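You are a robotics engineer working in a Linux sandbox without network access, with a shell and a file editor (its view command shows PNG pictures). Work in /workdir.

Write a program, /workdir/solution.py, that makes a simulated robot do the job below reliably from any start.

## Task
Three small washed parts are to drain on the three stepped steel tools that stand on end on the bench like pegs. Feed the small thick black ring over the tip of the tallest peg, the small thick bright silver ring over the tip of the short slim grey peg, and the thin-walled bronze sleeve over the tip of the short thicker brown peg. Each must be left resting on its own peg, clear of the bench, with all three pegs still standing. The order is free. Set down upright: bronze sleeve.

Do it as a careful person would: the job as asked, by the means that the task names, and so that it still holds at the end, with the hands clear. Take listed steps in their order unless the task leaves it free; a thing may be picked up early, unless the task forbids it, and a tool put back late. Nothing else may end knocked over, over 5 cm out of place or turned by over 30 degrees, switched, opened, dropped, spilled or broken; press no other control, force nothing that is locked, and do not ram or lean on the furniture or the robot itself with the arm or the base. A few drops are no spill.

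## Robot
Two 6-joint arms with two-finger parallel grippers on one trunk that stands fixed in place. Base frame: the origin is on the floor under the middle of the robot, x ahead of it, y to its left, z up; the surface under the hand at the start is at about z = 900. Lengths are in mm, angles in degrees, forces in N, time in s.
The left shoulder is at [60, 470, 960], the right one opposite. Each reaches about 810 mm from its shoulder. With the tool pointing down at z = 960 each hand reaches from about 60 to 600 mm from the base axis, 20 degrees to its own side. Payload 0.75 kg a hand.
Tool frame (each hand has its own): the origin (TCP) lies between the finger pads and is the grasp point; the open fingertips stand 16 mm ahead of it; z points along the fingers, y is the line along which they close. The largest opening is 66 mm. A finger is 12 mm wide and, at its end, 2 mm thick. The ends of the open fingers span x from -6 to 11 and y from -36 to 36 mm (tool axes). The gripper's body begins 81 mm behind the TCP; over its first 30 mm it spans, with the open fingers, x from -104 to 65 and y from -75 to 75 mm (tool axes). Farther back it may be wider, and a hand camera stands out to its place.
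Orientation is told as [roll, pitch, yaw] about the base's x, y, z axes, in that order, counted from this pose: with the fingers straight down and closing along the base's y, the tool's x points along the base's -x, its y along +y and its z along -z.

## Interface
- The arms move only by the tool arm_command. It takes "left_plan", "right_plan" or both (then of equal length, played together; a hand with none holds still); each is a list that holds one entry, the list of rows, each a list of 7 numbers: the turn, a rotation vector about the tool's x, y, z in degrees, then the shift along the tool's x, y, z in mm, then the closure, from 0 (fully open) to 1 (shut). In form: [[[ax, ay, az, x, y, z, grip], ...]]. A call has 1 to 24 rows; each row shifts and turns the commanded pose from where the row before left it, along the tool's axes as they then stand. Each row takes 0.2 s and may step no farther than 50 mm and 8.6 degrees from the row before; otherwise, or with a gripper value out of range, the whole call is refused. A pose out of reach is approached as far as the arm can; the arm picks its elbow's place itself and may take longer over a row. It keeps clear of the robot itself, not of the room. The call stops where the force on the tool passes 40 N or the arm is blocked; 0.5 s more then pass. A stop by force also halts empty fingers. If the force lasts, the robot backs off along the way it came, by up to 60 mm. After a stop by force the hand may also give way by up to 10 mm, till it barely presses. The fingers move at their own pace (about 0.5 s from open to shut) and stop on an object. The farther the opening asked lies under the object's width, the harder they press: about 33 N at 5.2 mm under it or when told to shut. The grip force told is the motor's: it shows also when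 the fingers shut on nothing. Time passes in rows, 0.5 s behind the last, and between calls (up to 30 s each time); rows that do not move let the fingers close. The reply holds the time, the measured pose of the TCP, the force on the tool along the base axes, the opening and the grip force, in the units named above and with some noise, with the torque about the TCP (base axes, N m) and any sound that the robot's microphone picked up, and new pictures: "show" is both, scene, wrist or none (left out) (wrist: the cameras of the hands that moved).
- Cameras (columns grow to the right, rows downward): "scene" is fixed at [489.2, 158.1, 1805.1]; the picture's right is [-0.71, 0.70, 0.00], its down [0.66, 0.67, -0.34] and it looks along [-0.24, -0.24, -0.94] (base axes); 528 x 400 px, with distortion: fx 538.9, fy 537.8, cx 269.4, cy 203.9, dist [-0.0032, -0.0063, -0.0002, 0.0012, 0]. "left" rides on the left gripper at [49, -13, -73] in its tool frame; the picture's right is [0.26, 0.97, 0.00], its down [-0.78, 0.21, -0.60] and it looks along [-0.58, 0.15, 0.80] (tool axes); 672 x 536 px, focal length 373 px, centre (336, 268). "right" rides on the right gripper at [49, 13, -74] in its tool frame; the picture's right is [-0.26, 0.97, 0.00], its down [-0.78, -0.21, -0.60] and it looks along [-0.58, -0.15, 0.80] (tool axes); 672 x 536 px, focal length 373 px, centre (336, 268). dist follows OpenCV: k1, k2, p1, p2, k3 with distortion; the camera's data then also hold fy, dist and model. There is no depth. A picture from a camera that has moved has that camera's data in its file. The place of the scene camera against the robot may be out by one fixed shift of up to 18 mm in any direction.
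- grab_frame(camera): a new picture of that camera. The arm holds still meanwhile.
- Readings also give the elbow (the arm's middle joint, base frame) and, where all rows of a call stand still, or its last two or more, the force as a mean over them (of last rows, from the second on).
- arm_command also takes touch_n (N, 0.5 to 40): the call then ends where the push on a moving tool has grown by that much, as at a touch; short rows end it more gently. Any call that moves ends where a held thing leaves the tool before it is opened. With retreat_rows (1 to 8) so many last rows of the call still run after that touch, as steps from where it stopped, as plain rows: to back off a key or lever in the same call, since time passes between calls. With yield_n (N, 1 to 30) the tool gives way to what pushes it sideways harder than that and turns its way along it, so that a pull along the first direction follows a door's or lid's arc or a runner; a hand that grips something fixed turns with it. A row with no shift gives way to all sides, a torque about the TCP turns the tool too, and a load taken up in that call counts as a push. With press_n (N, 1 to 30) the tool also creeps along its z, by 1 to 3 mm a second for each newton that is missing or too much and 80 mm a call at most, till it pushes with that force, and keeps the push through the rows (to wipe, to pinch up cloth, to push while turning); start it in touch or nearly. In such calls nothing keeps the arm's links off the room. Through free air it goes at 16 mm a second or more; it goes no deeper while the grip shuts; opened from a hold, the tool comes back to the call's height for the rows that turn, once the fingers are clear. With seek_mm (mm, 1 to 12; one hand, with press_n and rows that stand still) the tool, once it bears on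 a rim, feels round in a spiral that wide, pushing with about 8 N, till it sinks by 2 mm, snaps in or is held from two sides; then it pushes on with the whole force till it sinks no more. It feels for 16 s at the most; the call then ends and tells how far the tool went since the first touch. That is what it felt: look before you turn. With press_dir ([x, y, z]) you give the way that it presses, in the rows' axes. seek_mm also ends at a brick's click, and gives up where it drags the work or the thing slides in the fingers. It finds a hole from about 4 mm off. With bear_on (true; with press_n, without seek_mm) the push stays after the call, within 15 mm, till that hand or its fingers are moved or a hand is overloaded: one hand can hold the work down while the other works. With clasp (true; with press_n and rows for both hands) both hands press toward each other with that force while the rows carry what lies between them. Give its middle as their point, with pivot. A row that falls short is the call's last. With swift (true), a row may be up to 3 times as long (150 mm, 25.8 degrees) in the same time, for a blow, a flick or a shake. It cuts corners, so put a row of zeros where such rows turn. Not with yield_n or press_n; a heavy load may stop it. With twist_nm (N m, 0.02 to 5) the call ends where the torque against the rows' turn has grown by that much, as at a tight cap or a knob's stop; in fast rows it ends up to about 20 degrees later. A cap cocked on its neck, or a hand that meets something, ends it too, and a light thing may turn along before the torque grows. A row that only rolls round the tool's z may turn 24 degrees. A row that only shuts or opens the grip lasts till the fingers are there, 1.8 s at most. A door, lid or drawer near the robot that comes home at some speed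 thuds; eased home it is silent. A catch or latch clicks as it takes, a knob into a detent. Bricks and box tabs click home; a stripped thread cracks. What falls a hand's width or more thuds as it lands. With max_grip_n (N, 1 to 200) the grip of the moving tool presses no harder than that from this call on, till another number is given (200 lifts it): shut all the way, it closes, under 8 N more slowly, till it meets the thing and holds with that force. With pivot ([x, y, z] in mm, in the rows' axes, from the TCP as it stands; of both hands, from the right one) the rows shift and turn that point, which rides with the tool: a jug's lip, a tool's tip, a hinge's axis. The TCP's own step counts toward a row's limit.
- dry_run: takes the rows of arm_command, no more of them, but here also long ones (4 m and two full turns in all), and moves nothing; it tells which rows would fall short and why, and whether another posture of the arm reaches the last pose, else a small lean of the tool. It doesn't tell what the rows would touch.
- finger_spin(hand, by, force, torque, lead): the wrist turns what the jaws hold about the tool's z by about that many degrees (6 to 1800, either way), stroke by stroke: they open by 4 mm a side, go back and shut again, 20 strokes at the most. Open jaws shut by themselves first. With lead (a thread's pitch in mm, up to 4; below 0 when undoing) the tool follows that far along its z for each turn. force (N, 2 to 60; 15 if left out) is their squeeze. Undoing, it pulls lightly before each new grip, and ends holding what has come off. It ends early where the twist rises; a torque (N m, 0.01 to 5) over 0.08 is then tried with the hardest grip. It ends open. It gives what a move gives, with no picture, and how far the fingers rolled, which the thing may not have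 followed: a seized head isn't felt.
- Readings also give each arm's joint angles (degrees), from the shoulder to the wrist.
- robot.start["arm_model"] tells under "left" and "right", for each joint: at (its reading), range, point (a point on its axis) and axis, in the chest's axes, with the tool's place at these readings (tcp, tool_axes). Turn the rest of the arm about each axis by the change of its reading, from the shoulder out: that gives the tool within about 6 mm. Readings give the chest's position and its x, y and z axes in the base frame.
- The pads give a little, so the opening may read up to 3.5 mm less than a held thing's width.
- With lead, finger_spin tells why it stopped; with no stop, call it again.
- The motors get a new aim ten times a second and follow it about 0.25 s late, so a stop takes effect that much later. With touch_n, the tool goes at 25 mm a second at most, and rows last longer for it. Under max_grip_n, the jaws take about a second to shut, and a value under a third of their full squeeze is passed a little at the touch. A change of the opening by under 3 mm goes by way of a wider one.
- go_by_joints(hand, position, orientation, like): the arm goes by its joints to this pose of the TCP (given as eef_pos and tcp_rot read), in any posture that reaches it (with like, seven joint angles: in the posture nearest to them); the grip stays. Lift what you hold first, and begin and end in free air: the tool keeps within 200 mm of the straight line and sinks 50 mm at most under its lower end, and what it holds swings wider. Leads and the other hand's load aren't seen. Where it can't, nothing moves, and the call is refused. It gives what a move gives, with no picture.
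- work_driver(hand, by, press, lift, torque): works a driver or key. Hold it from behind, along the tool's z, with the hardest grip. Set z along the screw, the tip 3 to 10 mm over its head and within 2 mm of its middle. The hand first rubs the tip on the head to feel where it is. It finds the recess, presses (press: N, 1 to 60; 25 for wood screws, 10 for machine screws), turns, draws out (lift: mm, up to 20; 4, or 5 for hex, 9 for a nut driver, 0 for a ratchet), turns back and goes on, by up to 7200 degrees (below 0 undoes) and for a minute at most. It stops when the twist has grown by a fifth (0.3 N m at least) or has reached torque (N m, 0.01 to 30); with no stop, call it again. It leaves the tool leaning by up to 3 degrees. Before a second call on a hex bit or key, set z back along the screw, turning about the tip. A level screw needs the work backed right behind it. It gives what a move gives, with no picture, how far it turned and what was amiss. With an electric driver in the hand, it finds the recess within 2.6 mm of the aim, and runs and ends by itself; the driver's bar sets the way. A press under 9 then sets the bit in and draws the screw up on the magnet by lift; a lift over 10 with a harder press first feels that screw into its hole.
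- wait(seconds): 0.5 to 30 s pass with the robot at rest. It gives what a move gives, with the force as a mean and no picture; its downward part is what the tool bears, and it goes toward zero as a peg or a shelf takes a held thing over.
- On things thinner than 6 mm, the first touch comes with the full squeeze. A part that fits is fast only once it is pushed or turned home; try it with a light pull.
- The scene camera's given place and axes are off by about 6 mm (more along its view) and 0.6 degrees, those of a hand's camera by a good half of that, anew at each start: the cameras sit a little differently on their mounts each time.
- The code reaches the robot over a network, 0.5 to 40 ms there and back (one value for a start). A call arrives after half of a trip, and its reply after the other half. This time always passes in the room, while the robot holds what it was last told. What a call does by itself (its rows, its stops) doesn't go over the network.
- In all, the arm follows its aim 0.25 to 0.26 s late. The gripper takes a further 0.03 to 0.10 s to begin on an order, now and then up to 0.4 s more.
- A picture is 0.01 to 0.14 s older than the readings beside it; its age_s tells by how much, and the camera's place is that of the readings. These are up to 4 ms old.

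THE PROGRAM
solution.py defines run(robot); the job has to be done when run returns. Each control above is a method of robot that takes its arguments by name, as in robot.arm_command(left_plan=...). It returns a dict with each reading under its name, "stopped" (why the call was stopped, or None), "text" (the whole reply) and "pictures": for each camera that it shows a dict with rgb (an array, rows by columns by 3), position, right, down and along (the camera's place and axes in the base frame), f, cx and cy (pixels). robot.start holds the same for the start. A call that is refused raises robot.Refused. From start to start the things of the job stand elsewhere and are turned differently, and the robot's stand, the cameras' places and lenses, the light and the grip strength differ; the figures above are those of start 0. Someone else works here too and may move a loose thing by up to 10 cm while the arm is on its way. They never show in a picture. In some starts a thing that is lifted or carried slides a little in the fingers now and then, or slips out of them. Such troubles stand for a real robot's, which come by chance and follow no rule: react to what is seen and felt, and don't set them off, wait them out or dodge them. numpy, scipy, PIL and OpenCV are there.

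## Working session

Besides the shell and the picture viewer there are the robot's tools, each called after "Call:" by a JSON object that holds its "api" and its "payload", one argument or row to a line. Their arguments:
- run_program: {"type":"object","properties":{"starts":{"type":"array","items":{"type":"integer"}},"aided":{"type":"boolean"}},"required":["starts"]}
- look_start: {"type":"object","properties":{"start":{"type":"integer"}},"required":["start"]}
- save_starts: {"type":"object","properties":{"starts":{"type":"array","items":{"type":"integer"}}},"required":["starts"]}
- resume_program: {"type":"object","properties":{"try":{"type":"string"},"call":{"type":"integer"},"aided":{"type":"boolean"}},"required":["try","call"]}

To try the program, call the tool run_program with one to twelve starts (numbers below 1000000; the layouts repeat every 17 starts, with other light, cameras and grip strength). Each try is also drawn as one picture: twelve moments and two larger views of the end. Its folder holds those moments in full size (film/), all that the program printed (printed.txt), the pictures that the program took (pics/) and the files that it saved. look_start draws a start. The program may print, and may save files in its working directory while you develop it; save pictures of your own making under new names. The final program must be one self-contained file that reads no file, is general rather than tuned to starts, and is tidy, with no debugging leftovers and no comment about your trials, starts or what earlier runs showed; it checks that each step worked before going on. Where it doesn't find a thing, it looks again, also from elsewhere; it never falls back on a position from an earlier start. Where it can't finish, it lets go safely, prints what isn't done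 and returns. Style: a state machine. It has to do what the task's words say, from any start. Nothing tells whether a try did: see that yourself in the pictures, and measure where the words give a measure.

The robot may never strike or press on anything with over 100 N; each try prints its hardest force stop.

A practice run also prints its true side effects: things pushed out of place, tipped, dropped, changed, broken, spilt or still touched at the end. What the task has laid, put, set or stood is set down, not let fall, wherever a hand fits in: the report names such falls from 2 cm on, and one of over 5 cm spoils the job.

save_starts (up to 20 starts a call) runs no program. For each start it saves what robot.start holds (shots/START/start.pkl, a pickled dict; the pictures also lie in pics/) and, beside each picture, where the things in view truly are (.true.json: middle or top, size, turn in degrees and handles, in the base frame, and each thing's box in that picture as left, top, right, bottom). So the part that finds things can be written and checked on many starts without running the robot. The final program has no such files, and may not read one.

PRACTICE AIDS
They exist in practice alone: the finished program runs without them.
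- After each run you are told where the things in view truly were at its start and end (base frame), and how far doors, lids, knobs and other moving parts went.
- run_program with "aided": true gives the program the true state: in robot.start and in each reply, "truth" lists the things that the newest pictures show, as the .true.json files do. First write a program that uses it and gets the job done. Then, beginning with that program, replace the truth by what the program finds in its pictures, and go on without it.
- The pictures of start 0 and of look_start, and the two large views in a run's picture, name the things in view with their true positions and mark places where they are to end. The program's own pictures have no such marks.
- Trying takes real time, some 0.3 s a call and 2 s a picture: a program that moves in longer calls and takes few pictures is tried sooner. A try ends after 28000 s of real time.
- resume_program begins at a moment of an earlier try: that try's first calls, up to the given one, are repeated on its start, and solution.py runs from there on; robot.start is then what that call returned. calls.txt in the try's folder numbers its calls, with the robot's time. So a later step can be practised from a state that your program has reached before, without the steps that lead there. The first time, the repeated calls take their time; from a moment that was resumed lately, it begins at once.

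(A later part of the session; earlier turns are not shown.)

Call:
{"api": "run_program", "payload": {
  "starts": [0],
  "aided": true
}}

```text
start 0: the program ran to its end; ended at 208 s after 172 calls; force stops 0; side effects: none; picture: runs/006_start0/film.png
truly, at the start (base frame, mm): dark spacer middle [350.0, 167.0, 913.0], turned -74.0 degrees; stepped mandrel middle [353.0, 68.0, 980.0], turned -156.0 degrees; steel spacer middle [321.0, -27.0, 914.0], turned 150.0 degrees; puller collet middle [421.0, -11.0, 945.0], turned -61.0 degrees; bronze bush middle [274.0, -121.0, 922.0], turned 27.0 degrees; bush driver middle [438.0, -183.0, 946.0], turned 37.0 degrees; inspection cover middle [350.0, 310.0, 904.0], turned -90.0 degrees; pliers handle middle [491.0, -213.0, 906.0], turned to -0.0 degrees (shut 0.0, open 14.0); circlip pliers middle [521.0, -231.0, 905.0], turned -90.0 degrees; soak pan middle [565.0, 235.0, 925.0], turned -90.0 degrees
truly, at the end (base frame, mm): dark spacer middle [353.0, 69.0, 1023.0], turned -77.0 degrees; stepped mandrel middle [353.0, 68.0, 980.0], turned -156.0 degrees; steel spacer middle [420.0, -11.0, 975.0], turned 174.0 degrees; puller collet middle [421.0, -11.0, 945.0], turned -61.0 degrees; bronze bush middle [437.0, -183.0, 994.0], turned 56.0 degrees; bush driver middle [438.0, -183.0, 946.0], turned 37.0 degrees; inspection cover middle [350.0, 310.0, 904.0], turned -90.0 degrees; bolted input shaft middle [634.0, -585.0, 1112.0], turned to 0.0 degrees (shut 0.0, open 360.0)
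truly, parts that move: pliers handle turns from 0 (shut) to 14 (open) degrees: -0 at the start, -0 to -0 on the way, -0 at the end; bolted input shaft turns from 0 (shut) to 360 (open) degrees: 0 at the start, 0 to 0 on the way, 0 at the end; gauge needle turns from 0 (shut) to 270 (open) degrees: -0 at the start, -0 to -0 on the way, -0 at the end; oil seal slides from 0 (shut) to 8 (open) mm: 0 at the start, 0 to 0 on the way, 0 at the end; gauge lifter slides from 0 (shut) to 20 (open) mm: -0 at the start, -0 to -0 on the way, -0 at the end; press ram slides from 0 (shut) to 85 (open) mm: 0 at the start, 0 to 0 on the way, 0 at the end; hosed input shaft turns from 0 (shut) to 360 (open) degrees: -0 at the start, -0 to -0 on the way, -0 at the end
real 246 cpu 12
```

View /workdir/runs/006_start0/film.png

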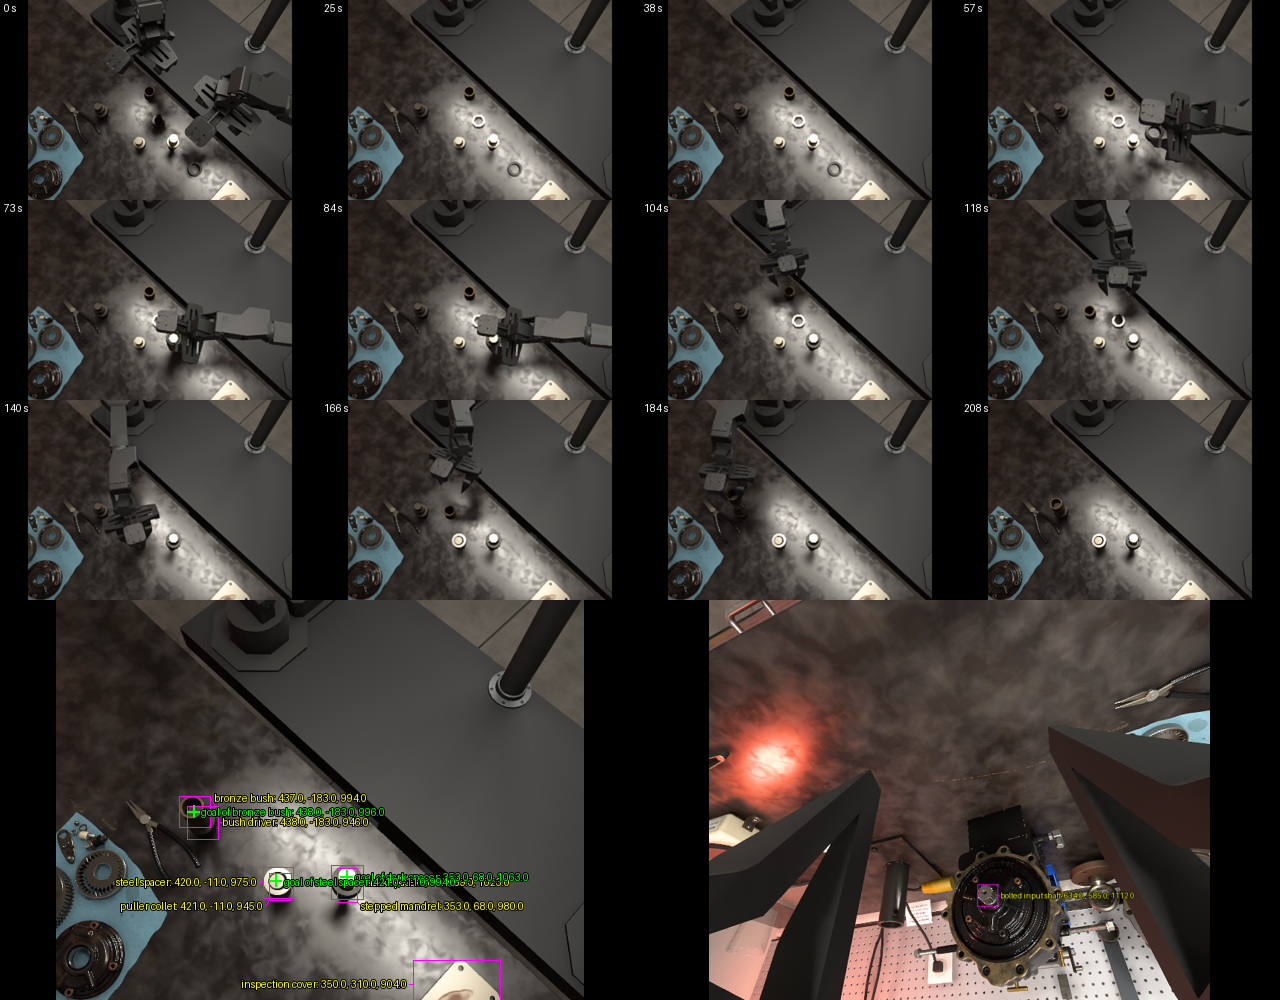

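```bash
cd /workdir && wc -l runs/006_start0/dbg.txt && head -210 runs/006_start0/dbg.txt
```

```text
288 runs/006_start0/dbg.txt
0 STATE begin
2 STATE survey
6 adopt black ring 0.75 [359.8 177.3 893.6] True
6 absorb black ring True 0.85 1.0 [ 0.   0.  -6.5 -2.2 -1.5] 1.6
6 adopt tall peg 0.68 [353.8  69.4 898.6] True
6 absorb tall peg True 0.68 1.0 [ 0.   0.  -1.4 -0.7  0.1] 0.5
8 absorb tall peg False 0.71 1.0 [ 0.9  2.8 -0.7 -0.2 -0.1] 0.2
8 adopt bronze sleeve 0.71 [ 269.6 -120.3  894. ] True
8 absorb bronze sleeve True 0.81 1.0 [ 0.   0.  -6.  -0.5 -0.8] 1.8
8 adopt silver ring 0.71 [317.5 -24.2 898.8] True
8 absorb silver ring True 0.81 1.0 [ 0.   0.  -1.2 -0.4  0.1] 0.2
11 absorb bronze sleeve False 0.82 1.0 [-3.7 17.9  7.3  0.5 -1.5] 1.1
11 adopt brown peg 0.69 [ 433.2 -174.2  900.4] True
11 absorb brown peg True 0.7 0.91 [ 0.   0.   0.4 -0.4 -1.2] 0.8
13 absorb bronze sleeve False 0.81 1.0 [-0.7 -1.7 -1.4 -0.2  0.4] 0.2
13 absorb brown peg False 0.71 0.94 [-0.5 -0.3 -0.7 -0.2 -0.3] 0.2
13 absorb silver ring False 0.71 1.0 [-3.4  1.5 -0.5 -0.   0.2] 0.8
13 absorb tall peg False 0.62 1.0 [-1.2 -0.1  1.1  0.2  0. ] 0.5
15 absorb brown peg False 0.63 1.0 [-0.8 -1.8  2.5 -0.  -0.2] 0.8
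15 absorb silver ring False 0.82 0.88 [ 0.6  0.3  0.8 -0.2 -0.2] 0.2
15 adopt grey peg 0.7 [418.9  -9.2 902. ] True
15 absorb grey peg True 0.7 1.0 [ 0.   0.   2.  -0.  -0.2] 0.2
15 STATE choose
15 PLAN black ring left 0.0 28
16 STATE approach
18 absorb black ring False 0.87 0.94 [ 0.6 -0.4 -1.5 -0.3  0.1] 0.2
18 absorb silver ring False 0.61 0.88 [-3.6  0.9 -1.3  0.3 -0.1] 1.3
20 absorb black ring False 0.85 1.0 [-0.4 -0.2  0.3 -0.1  0.2] 0.2
22 absorb black ring False 0.82 1.0 [ 0.  -0.4 -0.1  0.1 -0. ] 0.2
22 absorb grey peg False 0.79 0.48 [-1.2 -0.2 -0.3  0.4  0.5] 1.7
22 STATE grasp
23 lack [ -0.4   1.8 -14. ]
24 lack [-0.2  0.7 -8.1]
25 lack [-0.2 -0.6 -3. ]
26 lack [-0.4 -0.8 -1.5]
27 grip 42.9 [-0.5 -0.5 -1.4]
27 STATE lift
29 held 0.88 0.68 [13.6  1.7 23.3] [-26.7  -0.2 -50.7]
29 STATE carry
31 held 0.8 0.68 [13.1  1.2 23. ] [-26.6  -0.1 -50.8]
31 absorb tall peg False 0.77 0.5 [ 1.2  1.1  0.  -0.5 -0.1] 0.4
33    TRUE dark spacer gap 27.0 [1. 0.] tilt 0 0
33 held 0.83 0.68 [13.1  1.  22.9] [-26.6  -0.1 -50.8]
33 absorb tall peg False 0.75 0.32 [-0.   0.3  0.3 -0.1  0.6] 0.6
35    TRUE dark spacer gap 28.0 [-3.  2.] tilt 1 0
35 held 0.83 0.68 [13.5  1.4 22.9] [-26.6  -0.1 -50.8]
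35 absorb tall peg False 0.76 0.27 [-0.1  0.6  0.4  0.1  0.2] 0.7
35 STATE align
35 offset 27.2 [-3.5  2.4] [-0.5 -0. ]
36 offset 17.0 [-2.3  1.5] [-0.1 -0.5]
37 offset 9.2 [-1.2  1.4] [ 0.  -0.8]
38 offset 4.5 [-0.6  1.3] [ 0.1 -1. ]
39 offset 2.6 [-0.3  1. ] [ 0.3 -1.1]
40 offset 2.8 [-0.   0.6] [ 0.3 -1.1]
41    TRUE dark spacer gap 4.0 [1. 0.] tilt 1 0
41 held 0.8 0.67 [13.2  1.2 22.7] [-26.5  -0.1 -50.8]
41 absorb tall peg False 0.74 0.36 [ 0.2 -0.2 -0.4 -0.2  0. ] 0.2
41 offset 3.3 [0.3 0.7] [ 0.2 -1. ]
41 STATE feed
41 offset 3.3 [0.3 0.7] [ 0.2 -1. ]
41 offset 3.3 [0.3 0.7] [ 0.2 -1. ]
42 offset 0.6 [0.6 0.3] [ 0.3 -1.1]
43 offset -3.2 [0.8 0.2] [ 0.3 -1.1]
44 offset -5.6 [0.7 0.1] [ 0.2 -1. ]
45 offset -9.7 [-0.1 -0.4] [ 0.2 -1. ]
46    TRUE dark spacer gap -10.0 [ 0. -1.] tilt 1 0
46 held 0.82 0.67 [13.2  1.3 23. ] [-26.7  -0.1 -50.7]
46 absorb tall peg False 0.74 0.39 [-0.2 -0.5 -0.6 -0.3 -0.2] 0.6
46 offset -9.7 [-0.3 -0.8] [ 0.5 -1.1]
47 offset -12.6 [-0.6 -0.7] [ 0.4 -1. ]
48 offset -16.5 [-0.2 -1.2] [ 0.5 -1.1]
49 offset -18.6 [-0.5 -0.3] [ 0.4 -0.8]
50 offset -21.9 [-0.1 -0.4] [ 0.4 -0.9]
51    TRUE dark spacer gap -22.0 [ 1. -1.] tilt 1 0
51 held 0.8 0.68 [13.3  1.  22.9] [-26.4  -0.3 -50.9]
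51 absorb tall peg False 0.78 0.46 [ 0.1  0.   0.1  0.1 -0.1] 0.1
51 offset -22.1 [ 0.4 -0.3] [ 0.  -0.8]
52 offset -25.0 [ 0.8 -0. ] [-0.  -0.7]
53 offset -27.5 [1.1 0. ] [-0.  -0.7]
54 offset -29.2 [0.7 0.4] [-0.2 -0.6]
55 offset -32.0 [0.5 0.7] [-0.3 -0.5]
56 offset -36.7 [ 1.1 -0.4] [-0.1 -0.5]
57    TRUE dark spacer gap -37.0 [ 1. -1.] tilt 1 0
57 held 0.63 0.69 [13.1  1.5 23.6] [-26.8  -0.2 -50.7]
57 absorb tall peg False 0.77 0.48 [ 0.2 -0.2 -0.2 -0.1  0.1] 0.2
57 offset -37.2 [ 0.4 -0.5] [ 0.2 -0.8]
58 offset -40.7 [ 0.2 -0.6] [ 0.1 -0.7]
59 offset -42.2 [-0.4 -0.5] [ 0.  -0.6]
60 offset -44.1 [-0.4 -0.3] [-0.2 -0.4]
61 offset -47.4 [-0.2 -0.8] [-0.  -0.5]
62 offset -47.3 [-0.9 -0.1] [-0.3 -0.3]
63 offset -49.0 [-0.7 -0.1] [-0.3 -0.2]
64    TRUE dark spacer gap -49.0 [ 0. -1.] tilt 1 0
64 held 0.56 0.67 [13.4  1.5 22.9] [-26.2  -0.4 -51. ]
64 absorb tall peg False 0.75 0.43 [ 0.1 -0.3 -0.4  0.1 -0.1] 0.5
64 offset -48.5 [-0.2 -0.8] [-0.9  0.3]
65 offset -48.9 [-0.4 -0.9] [-0.9  0.3]
66 offset -50.0 [-0.2 -1.1] [-0.9  0.3]
66 STATE release
67    TRUE dark spacer gap -50.0 [ 0. -1.] tilt 1 0
67 held 0.58 0.67 [13.1  1.4 22.9] [-26.4  -0.4 -50.9]
67 absorb tall peg False 0.77 0.44 [-0.  -0.1  0.1 -0.  -0. ] 0.2
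71 absorb tall peg False 0.76 0.25 [ 0.   0.7  0.4  0.1 -0.1] 0.3
71 CHECK {'tall peg'} 0.87 [ 0.2  1.  -0.5] [-0.1  0.2 57.3]
71 STATE choose
71 PLAN bronze sleeve right 0.0 28
72 STATE approach
74 absorb bronze sleeve False 0.8 0.92 [ 1.7 -2.9  3.   0.6 -0.1] 1.8
74 absorb brown peg False 0.73 1.0 [-2.7 -6.6 -1.  -0.3 -0.4] 5.2
74 absorb silver ring False 0.74 1.0 [ 0.1 -0.6 -0.  -0.5  0.1] 0.6
74 absorb grey peg False 0.75 1.0 [ 0.1 -0.2 -0.2 -0.4 -0.5] 0.5
74 absorb tall peg False 0.64 0.7 [ 1.1  0.1 -0.3  0.5 -0.1] 1.4
76 absorb bronze sleeve False 0.79 0.97 [ 1.9 -2.2  1.   0.2  0.3] 3.2
76 absorb silver ring False 0.75 1.0 [ 1.8 -0.9 -0.   0.   0.1] 3.8
76 absorb grey peg False 0.69 1.0 [ 0.7 -0.5 -0.3 -0.6 -0.8] 1.9
76 absorb tall peg False 0.7 0.71 [ 0.9  0.4 -0.2  0.3  0.1] 0.5
78 MISS bronze sleeve 1.0 116 0.21
78 absorb silver ring False 0.81 1.0 [ 2.3 -1.7  0.1 -0.   0. ] 4.5
78 absorb grey peg False 0.75 1.0 [ 0.3 -0.3  0.  -0.7 -0.4] 1.2
78 absorb tall peg False 0.68 0.66 [ 0.9  0.9 -0.1  0.1  0.2] 0.3
78 STATE survey
80 absorb brown peg False 0.67 1.0 [-0.3  9.7 -4.9 -0.  -0.3] 2.6
82 absorb brown peg False 0.7 0.92 [-2.   1.1 -1.1 -0.4  0. ] 0.5
82 absorb silver ring False 0.66 1.0 [-2.3 -1.3 -2.2 -0.1  0.2] 1.6
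82 absorb tall peg False 0.55 0.67 [-1.   0.3  0.1  0.1  0.2] 0.5
82 absorb grey peg False 0.63 1.0 [-0.4  0.   0.6  0.1 -0.2] 0.2
82 adopt bronze sleeve 0.73 [ 367.5 -114.9  898.8] True
82 absorb bronze sleeve True 0.83 1.0 [ 0.   0.  -1.2  0.4  0.3] 0.1
82 STATE choose
82 PLAN silver ring right 0.2 28
82 STATE approach
84 absorb silver ring False 0.67 0.92 [ 0.  -3.4 -3.2 -0.4 -0.9] 2.8
84 absorb bronze sleeve False 0.8 1.0 [-3.8 -2.3  1.5  1.2 -0. ] 6.3
84 absorb tall peg False 0.61 0.6 [-0.4 -2.2  0.5  0.1 -0.4] 1.9
84 absorb grey peg False 0.77 1.0 [-0.4 -0.6 -0.2 -0.1 -0.1] 0.7
86 absorb silver ring False 0.84 1.0 [ 1.1 -1.6  0.9  0.1  0.3] 1.5
86 absorb bronze sleeve False 0.85 0.53 [-1.3  0.  -0.   0.2 -0.1] 1.7
86 absorb tall peg False 0.76 0.53 [ 1.  -0.2 -0.2 -0.1 -0.1] 1.5
86 absorb grey peg False 0.75 0.92 [ 0.9 -0.1 -0.5 -0.2 -0.1] 1.5
88 absorb silver ring False 0.82 1.0 [ 0.9 -0.6  0.1  0.1  0.3] 1.5
88 absorb grey peg False 0.76 0.91 [ 1.1 -0.4 -0.2 -0.1 -0.1] 2.1
88 STATE grasp
89 lack [ -1.   -1.4 -12.5]
90 lack [-1.   0.3 -7.3]
91 lack [-1.3  0.5 -1.9]
92 lack [-1.5  0.3 -0.5]
93 grip 42.2 [-1.3  0.2 -0.3]
93 STATE lift
95    TRUE dark spacer gap -50.0 [ 0. -1.] tilt 0 0
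95 held 0.88 0.68 [12.8 -1.5 22.7] [-26.7  -0.2 -50.7]
95 STATE carry
97    TRUE dark spacer gap -50.0 [ 0. -1.] tilt 0 0
97 held 0.83 0.67 [13.3 -1.1 22.2] [-26.9  -0.2 -50.6]
97 absorb grey peg False 0.7 0.65 [-1.1  3.1  4.  -0.1 -0.4] 2.5
99    TRUE dark spacer gap -50.0 [ 0. -1.] tilt 0 0
99    TRUE steel spacer gap 28.0 [-2.  1.] tilt 0 0
99 held 0.84 0.68 [13.4 -1.2 22.1] [-26.9  -0.2 -50.6]
99 absorb grey peg False 0.74 0.49 [ 0.1 -0.2  0.3 -0.2 -0.2] 0.1
101    TRUE dark spacer gap -50.0 [ 0. -1.] tilt 0 0
101    TRUE steel spacer gap 27.0 [0. 0.] tilt 0 0
101 held 0.84 0.67 [13.1 -1.3 22.2] [-26.9  -0.2 -50.6]
101 absorb grey peg False 0.75 0.49 [-0.  -0.   0.4 -0.1 -0.2] 0.2
101 STATE align
101 offset 28.0 [-0.2 -0.3] [0.2 0.1]
102 offset 24.8 [-0.7 -0.7] [0.1 0. ]
103 offset 18.4 [-0.8 -0.6] [0.3 0.2]
104 offset 9.6 [-0.1  0.2] [0.4 0.4]
105 offset 3.4 [0.1 0.6] [0.6 0.6]
106    TRUE dark spacer gap -50.0 [ 0. -1.] tilt 0 0
106    TRUE steel spacer gap 2.0 [1. 1.] tilt 0 0
106 held 0.85 0.67 [13.3 -1.2 22.1] [-26.7  -0.2 -50.7]
106 absorb grey peg False 0.67 0.46 [ 0.  -0.1  0.7 -0.4  0.2] 0.8
106 offset 2.6 [0.7 0.8] [0.6 0.4]
107 offset 2.6 [0.8 0.8] [0.6 0.4]
108 offset 3.4 [1.  0.9] [0.6 0.4]
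109 offset 5.2 [0.6 0.4] [0.5 0.4]
110 offset 6.5 [0.6 0.2] [0.4 0.2]
111    TRUE dark spacer gap -50.0 [ 0. -1.] tilt 0 0
111    TRUE steel spacer gap 7.0 [0. 0.] tilt 0 0
111 held 0.84 0.67 [13.3 -1.2 22.4] [-26.8  -0.2 -50.6]
111 absorb grey peg False 0.67 0.49 [-0.1  0.1  0.4 -0.3  0.1] 0.5
111 offset 6.7 [ 0.2 -0.1] [0.5 0.3]
111 STATE feed
111 offset 6.7 [ 0.2 -0.1] [0.5 0.3]
111 offset 6.7 [ 0.2 -0.1] [0.5 0.3]
112 offset 7.7 [-0.6 -0.7] [0.3 0. ]
113 offset 4.7 [-0.9 -1.4] [ 0.3 -0.1]
114 offset 1.2 [-0.7 -1.3] [ 0.3 -0.1]
115 offset -4.8 [ 0.  -0.7] [0.5 0.2]
116    TRUE dark spacer gap -50.0 [ 0. -1.] tilt 0 0
116    TRUE steel spacer gap -5.0 [ 0. -1.] tilt 0 0
116 held 0.86 0.68 [13.2 -1.3 22.3] [-26.7  -0.1 -50.7]
116 absorb grey peg False 0.69 0.42 [-0.1 -0.   0.2 -0.5  0.2] 0.6
116 offset -5.1 [-0.  -0.6] [0.5 0. ]
117 offset -7.1 [-0.5 -0.9] [0.3 0. ]
118 offset -13.8 [0.7 0.4] [0.6 0.2]
119 offset -18.4 [0.9 0.6] [0.6 0.3]
120    TRUE dark spacer gap -50.0 [ 0. -1.] tilt 0 0
120    TRUE steel spacer gap -19.0 [1. 0.] tilt 0 0
120 held 0.81 0.68 [13.  -1.  22.2] [-26.5  -0.3 -50.8]
120 absorb grey peg False 0.73 0.43 [ 0.2 -0.3  0.6  0.2  0. ] 0.8
120 offset -18.9 [1.2 0.2] [ 0.5 -0. ]
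121 offset -18.4 [ 0.2 -0.9] [ 0.3 -0.4]
122 offset -22.8 [ 0.7 -0.6] [ 0.4 -0.3]
123 offset -23.9 [ 0.3 -0.5] [ 0.2 -0.4]
124 offset -28.1 [ 0.2 -0.4] [ 0.2 -0.4]
125 offset -28.4 [-0.  -0.4] [ 0.2 -0.5]
126 offset -30.2 [ 0.5 -0.1] [ 0.3 -0.4]
126 STATE release
127    TRUE dark spacer gap -50.0 [ 0. -1.] tilt 0 0
```

Call:
{"api": "run_program", "payload": {
  "starts": [1,2,3,4,5,8],
  "aided": true
}}

```text
start 1: the program crashed; ended at 162 s after 121 calls; force stops 0; side effects: spacer tipped; spacer was dropped, not set down; picture: runs/007_start1/film.png
truly, at the start (base frame, mm): dark spacer middle [341.0, 176.0, 913.0], turned 133.0 degrees; stepped mandrel middle [497.0, 7.0, 980.0], turned 176.0 degrees; steel spacer middle [302.0, 7.0, 914.0], turned -119.0 degrees; puller collet middle [396.0, 1.0, 945.0], turned -2.0 degrees; bronze bush middle [369.0, -175.0, 922.0], turned 170.0 degrees; bush driver middle [429.0, -103.0, 946.0], turned 123.0 degrees; red shop rag middle [396.0, 521.0, 901.0], its own corners [[298.0, 610.0, 901.0], [307.0, 428.0, 901.0], [492.0, 440.0, 902.0], [480.0, 622.0, 901.0]], 92% lying open; inspection cover middle [400.0, 310.0, 904.0], turned -90.0 degrees; gauge needle middle [652.0, 417.0, 1063.0], turned to -0.0 degrees (shut 0.0, open 270.0); oil seal middle [580.0, 530.0, 926.0], slid to 0.0 (shut 0.0, open 8.0); seal carrier middle [580.0, 530.0, 912.0], turned -90.0 degrees; pliers handle middle [541.0, -213.0, 906.0], turned to -0.0 degrees (shut 0.0, open 14.0); wire brush middle [380.0, 820.0, 920.0], turned -90.0 degrees; gauge lifter middle [680.0, 391.0, 1011.0], slid to -0.0 (shut 0.0, open 20.0); circlip pliers middle [571.0, -231.0, 905.0], turned -90.0 degrees
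truly, at the end (base frame, mm): dark spacer middle [486.0, 79.0, 922.0], turned -52.0 degrees; stepped mandrel middle [497.0, 7.0, 980.0], turned 176.0 degrees; steel spacer middle [397.0, 0.0, 975.0], turned -145.0 degrees; puller collet middle [396.0, 1.0, 945.0], turned -2.0 degrees; bronze bush middle [428.0, -104.0, 994.0], turned 157.0 degrees; bush driver middle [429.0, -103.0, 946.0], turned 123.0 degrees; inspection cover middle [400.0, 310.0, 904.0], turned -90.0 degrees; soak pan middle [615.0, 235.0, 925.0], turned -90.0 degrees; pliers handle middle [541.0, -213.0, 906.0], turned to -0.0 degrees (shut 0.0, open 14.0); circlip pliers middle [571.0, -231.0, 905.0], turned -90.0 degrees; hosed input shaft middle [832.0, 18.0, 1130.0], turned to -0.0 degrees (shut 0.0, open 360.0); dial gauge middle [695.0, 410.0, 1005.0], turned -90.0 degrees; bolted input shaft middle [684.0, -585.0, 1112.0], turned to 0.0 degrees (shut 0.0, open 360.0)
truly, parts that move: gauge needle turns from 0 (shut) to 270 (open) degrees: -0 at the start, -0 to -0 on the way, -0 at the end; oil seal slides from 0 (shut) to 8 (open) mm: 0 at the start, 0 to 0 on the way, 0 at the end; pliers handle turns from 0 (shut) to 14 (open) degrees: -0 at the start, -0 to -0 on the way, -0 at the end; gauge lifter slides from 0 (shut) to 20 (open) mm: -0 at the start, -0 to -0 on the way, -0 at the end; bolted input shaft turns from 0 (shut) to 360 (open) degrees: 0 at the start, 0 to 0 on the way, 0 at the end; hosed input shaft turns from 0 (shut) to 360 (open) degrees: -0 at the start, -0 to -0 on the way, -0 at the end
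real 202 cpu 11
Traceback (most recent call last):
  File "solution.py", line 1061, in run
    try: _run(_Spy(robot))
         ~~~~^^^^^^^^^^^^^
  File "solution.py", line 1038, in run
    state = state()
  File "solution.py", line 976, in carry
    self.travel(self.command_for(feeding(self.held, self.peg, self.plan.place)[0]))
    ~~~~~~~~~~~^^^^^^^^^^^^^^^^^^^^^^^^^^^^^^^^^^^^^^^^^^^^^^^^^^^^^^^^^^^^^^^^^^^^
  File "solution.py", line 849, in travel
    self.arm.follow(route(self.arm, self.arm.aim, command, cloud(self.bodies()), self.held))
    ~~~~~~~~~~~~~~~^^^^^^^^^^^^^^^^^^^^^^^^^^^^^^^^^^^^^^^^^^^^^^^^^^^^^^^^^^^^^^^^^^^^^^^^^
  File "solution.py", line 504, in follow
    raise Blocked(self.reading["stopped"] or "out of reach")
<run_path>.Blocked: stopped in row 10 (left hand): the held thing left the tool; the commanded pose is now the measured one

start 2: the program ran to its end; ended at 178 s after 168 calls; force stops 0; side effects: none; picture: runs/007_start2/film.png
truly, at the start (base frame, mm): dark spacer middle [286.0, -120.0, 913.0], turned -62.0 degrees; stepped mandrel middle [353.0, -11.0, 980.0], turned -43.0 degrees; steel spacer middle [451.0, -246.0, 914.0], turned -87.0 degrees; puller collet middle [415.0, -160.0, 945.0], turned 35.0 degrees; bronze bush middle [283.0, -364.0, 922.0], turned 169.0 degrees; bush driver middle [367.0, -465.0, 946.0], turned -73.0 degrees; red shop rag middle [346.0, 471.0, 901.0], its own corners [[247.0, 560.0, 901.0], [257.0, 378.0, 901.0], [442.0, 390.0, 902.0], [430.0, 572.0, 901.0]], 92% lying open; gauge needle middle [602.0, 367.0, 1063.0], turned to -0.0 degrees (shut 0.0, open 270.0); oil seal middle [530.0, 480.0, 926.0], slid to 0.0 (shut 0.0, open 8.0); inspection cover middle [350.0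, 260.0, 904.0], turned -90.0 degrees; seal carrier middle [530.0, 480.0, 912.0], turned -90.0 degrees; wire brush middle [330.0, 770.0, 920.0], turned -90.0 degrees; pliers handle middle [491.0, -263.0, 906.0], turned to -0.0 degrees (shut 0.0, open 14.0); gauge lifter middle [630.0, 341.0, 1011.0], slid to -0.0 (shut 0.0, open 20.0); press ram middle [680.0, 580.0, 1148.0], slid to 0.0 (shut 0.0, open 85.0); circlip pliers middle [521.0, -281.0, 905.0], turned -90.0 degrees
truly, at the end (base frame, mm): dark spacer middle [353.0, -12.0, 1023.0], turned -56.0 degrees; stepped mandrel middle [353.0, -11.0, 980.0], turned -43.0 degrees; steel spacer middle [414.0, -161.0, 975.0], turned -112.0 degrees; puller collet middle [415.0, -160.0, 945.0], turned 35.0 degrees; bronze bush middle [367.0, -465.0, 994.0], turned -164.0 degrees; bush driver middle [367.0, -465.0, 946.0], turned -73.0 degrees; red shop rag middle [346.0, 471.0, 901.0], its own corners [[247.0, 560.0, 901.0], [257.0, 378.0, 901.0], [442.0, 390.0, 902.0], [430.0, 572.0, 901.0]], 92% lying open; wire brush middle [330.0, 770.0, 920.0], turned -90.0 degrees; oil seal middle [530.0, 480.0, 926.0], slid to 0.0 (shut 0.0, open 8.0); bolted input shaft middle [634.0, -635.0, 1112.0], turned to 0.0 degrees (shut 0.0, open 360.0); inspection cover middle [350.0, 260.0, 904.0], turned -90.0 degrees; seal carrier middle [530.0, 480.0, 912.0], turned -90.0 degrees; pliers handle middle [491.0, -263.0, 906.0], turned to -0.0 degrees (shut 0.0, open 14.0)
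truly, parts that move: gauge needle turns from 0 (shut) to 270 (open) degrees: -0 at the start, -0 to -0 on the way, -0 at the end; oil seal slides from 0 (shut) to 8 (open) mm: 0 at the start, 0 to 0 on the way, 0 at the end; pliers handle turns from 0 (shut) to 14 (open) degrees: -0 at the start, -0 to -0 on the way, -0 at the end; gauge lifter slides from 0 (shut) to 20 (open) mm: -0 at the start, -0 to -0 on the way, -0 at the end; press ram slides from 0 (shut) to 85 (open) mm: 0 at the start, 0 to 0 on the way, 0 at the end; bolted input shaft turns from 0 (shut) to 360 (open) degrees: 0 at the start, 0 to 0 on the way, 0 at the end; hosed input shaft turns from 0 (shut) to 360 (open) degrees: -0 at the start, -0 to -0 on the way, -0 at the end
real 237 cpu 12

start 3: the program ran to its end; ended at 189 s after 169 calls; force stops 0; side effects: none; picture: runs/007_start3/film.png
truly, at the start (base frame, mm): dark spacer middle [368.0, 96.0, 913.0], turned -139.0 degrees; stepped mandrel middle [263.0, -12.0, 980.0], turned -84.0 degrees; steel spacer middle [448.0, -152.0, 914.0], turned -48.0 degrees; puller collet middle [428.0, -69.0, 945.0], turned -149.0 degrees; bronze bush middle [346.0, -358.0, 922.0], turned 26.0 degrees; bush driver middle [427.0, -256.0, 946.0], turned 141.0 degrees; red shop rag middle [346.0, 521.0, 901.0], its own corners [[248.0, 610.0, 901.0], [257.0, 428.0, 901.0], [442.0, 440.0, 902.0], [430.0, 622.0, 901.0]], 92% lying open; inspection cover middle [350.0, 310.0, 904.0], turned -90.0 degrees; gauge needle middle [602.0, 417.0, 1063.0], turned to -0.0 degrees (shut 0.0, open 270.0); pliers handle middle [491.0, -213.0, 906.0], turned to -0.0 degrees (shut 0.0, open 14.0); oil seal middle [530.0, 530.0, 926.0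], slid to 0.0 (shut 0.0, open 8.0); circlip pliers middle [521.0, -231.0, 905.0], turned -90.0 degrees; seal carrier middle [530.0, 530.0, 912.0], turned -90.0 degrees; gauge lifter middle [630.0, 391.0, 1011.0], slid to -0.0 (shut 0.0, open 20.0); neutral switch middle [589.0, -297.0, 910.0], turned -135.0 degrees; breather middle [592.0, -317.0, 907.0], turned 37.0 degrees
truly, at the end (base frame, mm): dark spacer middle [262.0, -11.0, 1023.0], turned -157.0 degrees; stepped mandrel middle [263.0, -12.0, 980.0], turned -84.0 degrees; steel spacer middle [427.0, -69.0, 975.0], turned -109.0 degrees; puller collet middle [428.0, -69.0, 945.0], turned -149.0 degrees; bronze bush middle [427.0, -256.0, 994.0], turned 35.0 degrees; bush driver middle [427.0, -256.0, 946.0], turned 141.0 degrees; red shop rag middle [346.0, 521.0, 901.0], its own corners [[248.0, 610.0, 901.0], [257.0, 428.0, 901.0], [442.0, 440.0, 902.0], [430.0, 622.0, 901.0]], 92% lying open; inspection cover middle [350.0, 310.0, 904.0], turned -90.0 degrees; bolted input shaft middle [634.0, -585.0, 1112.0], turned to 0.0 degrees (shut 0.0, open 360.0); oil seal middle [530.0, 530.0, 926.0], slid to 0.0 (shut 0.0, open 8.0); seal carrier middle [530.0, 530.0, 912.0], turned -90.0 degrees; gauge lifter middle [630.0, 391.0, 1011.0], slid to -0.0 (shut 0.0, open 20.0)
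truly, parts that move: gauge needle turns from 0 (shut) to 270 (open) degrees: -0 at the start, -0 to -0 on the way, -0 at the end; pliers handle turns from 0 (shut) to 14 (open) degrees: -0 at the start, -0 to 0.2 on the way, 0.2 at the end; oil seal slides from 0 (shut) to 8 (open) mm: 0 at the start, 0 to 0 on the way, 0 at the end; gauge lifter slides from 0 (shut) to 20 (open) mm: -0 at the start, -0 to -0 on the way, -0 at the end; press ram slides from 0 (shut) to 85 (open) mm: 0 at the start, 0 to 0 on the way, 0 at the end; bolted input shaft turns from 0 (shut) to 360 (open) degrees: 0 at the start, 0 to 0 on the way, 0 at the end
real 243 cpu 12

start 4: the program crashed; ended at 46 s after 27 calls; force stops 0; side effects: spacer was dropped, not set down; picture: runs/007_start4/film.png
truly, at the start (base frame, mm): dark spacer middle [350.0, 114.0, 913.0], turned -45.0 degrees; stepped mandrel middle [451.0, 40.0, 980.0], turned 106.0 degrees; steel spacer middle [332.0, -42.0, 914.0], turned -90.0 degrees; puller collet middle [444.0, -270.0, 945.0], turned 45.0 degrees; bronze bush middle [311.0, -235.0, 922.0], turned 160.0 degrees; bush driver middle [413.0, -371.0, 946.0], turned 74.0 degrees; red shop rag middle [346.0, 521.0, 901.0], its own corners [[248.0, 610.0, 901.0], [257.0, 428.0, 901.0], [442.0, 440.0, 902.0], [430.0, 622.0, 901.0]], 92% lying open; inspection cover middle [350.0, 310.0, 904.0], turned -90.0 degrees; gauge needle middle [602.0, 417.0, 1063.0], turned to -0.0 degrees (shut 0.0, open 270.0); pliers handle middle [491.0, -213.0, 906.0], turned to -0.0 degrees (shut 0.0, open 14.0); oil seal middle [530.0, 530.0, 926.0], slid to 0.0 (shut 0.0, open 8.0); seal carrier middle [530.0, 530.0, 912.0], turned -90.0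 degrees; circlip pliers middle [521.0, -231.0, 905.0], turned -90.0 degrees; gauge lifter middle [630.0, 391.0, 1011.0], slid to -0.0 (shut 0.0, open 20.0); neutral switch middle [589.0, -297.0, 910.0], turned -135.0 degrees; breather middle [592.0, -317.0, 907.0], turned 37.0 degrees
truly, at the end (base frame, mm): dark spacer middle [350.0, 114.0, 913.0], turned -45.0 degrees; stepped mandrel middle [451.0, 40.0, 980.0], turned 106.0 degrees; steel spacer middle [393.0, -227.0, 914.0], turned -126.0 degrees; puller collet middle [444.0, -270.0, 945.0], turned 45.0 degrees; bronze bush middle [311.0, -235.0, 922.0], turned 160.0 degrees; bush driver middle [413.0, -371.0, 946.0], turned 74.0 degrees; pliers handle middle [491.0, -213.0, 906.0], turned to -0.0 degrees (shut 0.0, open 14.0); circlip pliers middle [521.0, -231.0, 905.0], turned -90.0 degrees; neutral switch middle [589.0, -297.0, 910.0], turned -135.0 degrees; breather middle [592.0, -317.0, 907.0], turned 37.0 degrees; washer middle [590.0, -338.0, 901.0], turned -90.0 degrees; cap nut middle [593.0, -352.0, 904.0], turned -90.0 degrees; pump drive gear middle [611.0, -246.0, 907.0], turned -96.0 degrees; pump ring gear middle [616.0, -246.0, 907.0], turned -95.0 degrees; nut middle [605.0, -341.0, 903.0], turned -80.0 degrees; shift arm middle [630.0, -330.0, 908.0], turned -109.0 degrees
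truly, parts that move: gauge needle turns from 0 (shut) to 270 (open) degrees: -0 at the start, -0 to -0 on the way, -0 at the end; pliers handle turns from 0 (shut) to 14 (open) degrees: -0 at the start, -0 to -0 on the way, -0 at the end; oil seal slides from 0 (shut) to 8 (open) mm: 0 at the start, 0 to 0 on the way, 0 at the end; gauge lifter slides from 0 (shut) to 20 (open) mm: -0 at the start, -0 to -0 on the way, -0 at the end; bolted input shaft turns from 0 (shut) to 360 (open) degrees: 0 at the start, 0 to 0 on the way, 0 at the end; press ram slides from 0 (shut) to 85 (open) mm: 0 at the start, 0 to 0 on the way, 0 at the end
real 55 cpu 6
Traceback (most recent call last):
  File "solution.py", line 1061, in run
    try: _run(_Spy(robot))
         ~~~~^^^^^^^^^^^^^
  File "solution.py", line 1038, in run
    state = state()
  File "solution.py", line 976, in carry
    self.travel(self.command_for(feeding(self.held, self.peg, self.plan.place)[0]))
    ~~~~~~~~~~~^^^^^^^^^^^^^^^^^^^^^^^^^^^^^^^^^^^^^^^^^^^^^^^^^^^^^^^^^^^^^^^^^^^^
  File "solution.py", line 849, in travel
    self.arm.follow(route(self.arm, self.arm.aim, command, cloud(self.bodies()), self.held))
    ~~~~~~~~~~~~~~~^^^^^^^^^^^^^^^^^^^^^^^^^^^^^^^^^^^^^^^^^^^^^^^^^^^^^^^^^^^^^^^^^^^^^^^^^
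  File "solution.py", line 504, in follow
    raise Blocked(self.reading["stopped"] or "out of reach")
<run_path>.Blocked: stopped in row 13 (right hand): the held thing left the tool; the commanded pose is now the measured one

start 5: the program crashed; ended at 139 s after 130 calls; force stops 0; side effects: none; picture: runs/007_start5/film.png
truly, at the start (base frame, mm): dark spacer middle [426.0, 121.0, 913.0], turned 156.0 degrees; stepped mandrel middle [417.0, -76.0, 980.0], turned -169.0 degrees; steel spacer middle [269.0, -106.0, 914.0], turned -11.0 degrees; puller collet middle [301.0, -287.0, 945.0], turned 166.0 degrees; bronze bush middle [390.0, -300.0, 922.0], turned -133.0 degrees; bush driver middle [426.0, -380.0, 946.0], turned 5.0 degrees; red shop rag middle [346.0, 521.0, 901.0], its own corners [[247.0, 610.0, 901.0], [257.0, 428.0, 901.0], [442.0, 440.0, 902.0], [430.0, 622.0, 901.0]], 92% lying open; inspection cover middle [350.0, 310.0, 904.0], turned -90.0 degrees; gauge needle middle [602.0, 417.0, 1063.0], turned to -0.0 degrees (shut 0.0, open 270.0); oil seal middle [530.0, 530.0, 926.0], slid to 0.0 (shut 0.0, open 8.0); seal carrier middle [530.0, 530.0, 912.0], turned -90.0 degrees; gauge lifter middle [630.0, 391.0, 1011.0], slid to -0.0 (shut 0.0, open 20.0); pliers handle middle [491.0, -212.0, 906.0], turned to -0.0 degrees (shut 0.0, open 14.0); circlip pliers middle [521.0, -231.0, 905.0], turned -90.0 degrees; wire brush middle [330.0, 820.0, 920.0], turned -90.0 degrees; neutral switch middle [589.0, -296.0, 910.0], turned -135.0 degrees
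truly, at the end (base frame, mm): dark spacer middle [418.0, -75.0, 1023.0], turned 163.0 degrees; stepped mandrel middle [417.0, -76.0, 980.0], turned -169.0 degrees; steel spacer middle [301.0, -286.0, 975.0], turned -30.0 degrees; puller collet middle [301.0, -287.0, 945.0], turned 166.0 degrees; bronze bush middle [390.0, -300.0, 922.0], turned -133.0 degrees; bush driver middle [426.0, -380.0, 946.0], turned 5.0 degrees; pliers handle middle [491.0, -212.0, 906.0], turned to -0.0 degrees (shut 0.0, open 14.0); circlip pliers middle [521.0, -231.0, 905.0], turned -90.0 degrees; pump drive gear middle [611.0, -246.0, 907.0], turned -96.0 degrees; pump ring gear middle [616.0, -246.0, 907.0], turned -95.0 degrees; neutral switch middle [589.0, -296.0, 910.0], turned -135.0 degrees; breather middle [592.0, -317.0, 907.0], turned 37.0 degrees; pump housing middle [718.0, -153.0, 918.0], turned -90.0 degrees; red shop rag middle [346.0, 521.0, 901.0], its own corners [[247.0, 610.0, 901.0], [257.0, 428.0, 901.0], [442.0, 440.0, 902.0], [430.0, 622.0, 901.0]], 92% lying open; blue shop towel middle [699.0, -221.0, 900.0], its own corners [[579.0, -118.0, 902.0], [581.0, -371.0, 900.0], [838.0, -332.0, 901.0], [808.0, -61.0, 900.0]], 100% lying open; shift arm middle [630.0, -329.0, 908.0], turned -109.0 degrees
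truly, parts that move: gauge needle turns from 0 (shut) to 270 (open) degrees: -0 at the start, -0 to -0 on the way, -0 at the end; oil seal slides from 0 (shut) to 8 (open) mm: 0 at the start, 0 to 0 on the way, 0 at the end; gauge lifter slides from 0 (shut) to 20 (open) mm: -0 at the start, -0 to -0 on the way, -0 at the end; pliers handle turns from 0 (shut) to 14 (open) degrees: -0 at the start, -0 to -0 on the way, -0 at the end; bolted input shaft turns from 0 (shut) to 360 (open) degrees: 0 at the start, 0 to 0 on the way, 0 at the end; press ram slides from 0 (shut) to 85 (open) mm: 0 at the start, 0 to 0 on the way, 0 at the end; hosed input shaft turns from 0 (shut) to 360 (open) degrees: -0 at the start, -0 to -0 on the way, -0 at the end
real 187 cpu 10
Traceback (most recent call last):
  File "solution.py", line 1061, in run
    try: _run(_Spy(robot))
         ~~~~^^^^^^^^^^^^^
  File "solution.py", line 1038, in run
    state = state()
  File "solution.py", line 1017, in release
    self.arm.grip(0.0)
    ~~~~~~~~~~~~~^^^^^
  File "solution.py", line 514, in grip
    self.rest(4)
    ~~~~~~~~~^^^
  File "solution.py", line 510, in rest
    self.follow([self.aim] * rows, **options)
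    ~~~~~~~~~~~^^^^^^^^^^^^^^^^^^^^^^^^^^^^^^
  File "solution.py", line 504, in follow
    raise Blocked(self.reading["stopped"] or "out of reach")
<run_path>.Blocked: out of reach

start 8: the program crashed; ended at 131 s after 93 calls; force stops 0; side effects: none; picture: runs/007_start8/film.png
truly, at the start (base frame, mm): dark spacer middle [433.0, 202.0, 913.0], turned -144.0 degrees; stepped mandrel middle [309.0, 40.0, 980.0], turned 148.0 degrees; steel spacer middle [389.0, -175.0, 914.0], turned -90.0 degrees; puller collet middle [460.0, -57.0, 945.0], turned 20.0 degrees; bronze bush middle [452.0, -160.0, 922.0], turned -23.0 degrees; bush driver middle [360.0, -247.0, 946.0], turned -153.0 degrees; red shop rag middle [396.0, 571.0, 901.0], its own corners [[297.0, 660.0, 901.0], [307.0, 478.0, 901.0], [492.0, 490.0, 902.0], [480.0, 672.0, 901.0]], 92% lying open; inspection cover middle [400.0, 360.0, 904.0], turned -90.0 degrees; pliers handle middle [541.0, -162.0, 906.0], turned to -0.0 degrees (shut 0.0, open 14.0); gauge needle middle [652.0, 467.0, 1063.0], turned to -0.0 degrees (shut 0.0, open 270.0); circlip pliers middle [571.0, -181.0, 905.0], turned -90.0 degrees; oil seal middle [580.0, 580.0, 926.0], slid to 0.0 (shut 0.0, open 8.0); seal carrier middle [580.0, 580.0, 912.0], turned -90.0 degrees; gauge lifter middle [680.0, 441.0, 1011.0], slid to -0.0 (shut 0.0, open 20.0); neutral switch middle [639.0, -246.0, 910.0], turned -135.0 degrees; breather middle [642.0, -267.0, 907.0], turned 37.0 degrees
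truly, at the end (base frame, mm): dark spacer middle [308.0, 41.0, 1023.0], turned -172.0 degrees; stepped mandrel middle [309.0, 40.0, 980.0], turned 148.0 degrees; steel spacer middle [389.0, -175.0, 914.0], turned -90.0 degrees; puller collet middle [459.0, -56.0, 946.0], turned 22.0 degrees; bronze bush middle [494.0, -101.0, 922.0], turned -26.0 degrees; bush driver middle [360.0, -247.0, 946.0], turned -153.0 degrees; pliers handle middle [541.0, -162.0, 906.0], turned to -0.0 degrees (shut 0.0, open 14.0); circlip pliers middle [571.0, -181.0, 905.0], turned -90.0 degrees; pump drive gear middle [661.0, -196.0, 907.0], turned -96.0 degrees; pump ring gear middle [666.0, -196.0, 907.0], turned -95.0 degrees; neutral switch middle [639.0, -246.0, 910.0], turned -135.0 degrees; breather middle [642.0, -267.0, 907.0], turned 37.0 degrees; washer middle [640.0, -288.0, 901.0], turned -90.0 degrees; nut middle [656.0, -291.0, 903.0], turned -80.0 degrees; shift arm middle [680.0, -279.0, 908.0], turned -109.0 degrees; pump housing middle [768.0, -103.0, 918.0], turned -90.0 degrees
truly, parts that move: pliers handle turns from 0 (shut) to 14 (open) degrees: -0 at the start, -0 to -0 on the way, -0 at the end; gauge needle turns from 0 (shut) to 270 (open) degrees: -0 at the start, -0 to -0 on the way, -0 at the end; oil seal slides from 0 (shut) to 8 (open) mm: 0 at the start, 0 to 0 on the way, 0 at the end; gauge lifter slides from 0 (shut) to 20 (open) mm: -0 at the start, -0 to -0 on the way, -0 at the end; bolted input shaft turns from 0 (shut) to 360 (open) degrees: 0 at the start, 0 to 0 on the way, 0 at the end
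real 163 cpu 12
Traceback (most recent call last):
  File "solution.py", line 1061, in run
    try: _run(_Spy(robot))
         ~~~~^^^^^^^^^^^^^
  File "solution.py", line 1038, in run
    state = state()
  File "solution.py", line 976, in carry
    self.travel(self.command_for(feeding(self.held, self.peg, self.plan.place)[0]))
    ~~~~~~~~~~~^^^^^^^^^^^^^^^^^^^^^^^^^^^^^^^^^^^^^^^^^^^^^^^^^^^^^^^^^^^^^^^^^^^^
  File "solution.py", line 849, in travel
    self.arm.follow(route(self.arm, self.arm.aim, command, cloud(self.bodies()), self.held))
    ~~~~~~~~~~~~~~~^^^^^^^^^^^^^^^^^^^^^^^^^^^^^^^^^^^^^^^^^^^^^^^^^^^^^^^^^^^^^^^^^^^^^^^^^
  File "solution.py", line 504, in follow
    raise Blocked(self.reading["stopped"] or "out of reach")
<run_path>.Blocked: stopped in row 8 (right hand): the held thing left the tool; the commanded pose is now the measured one
```

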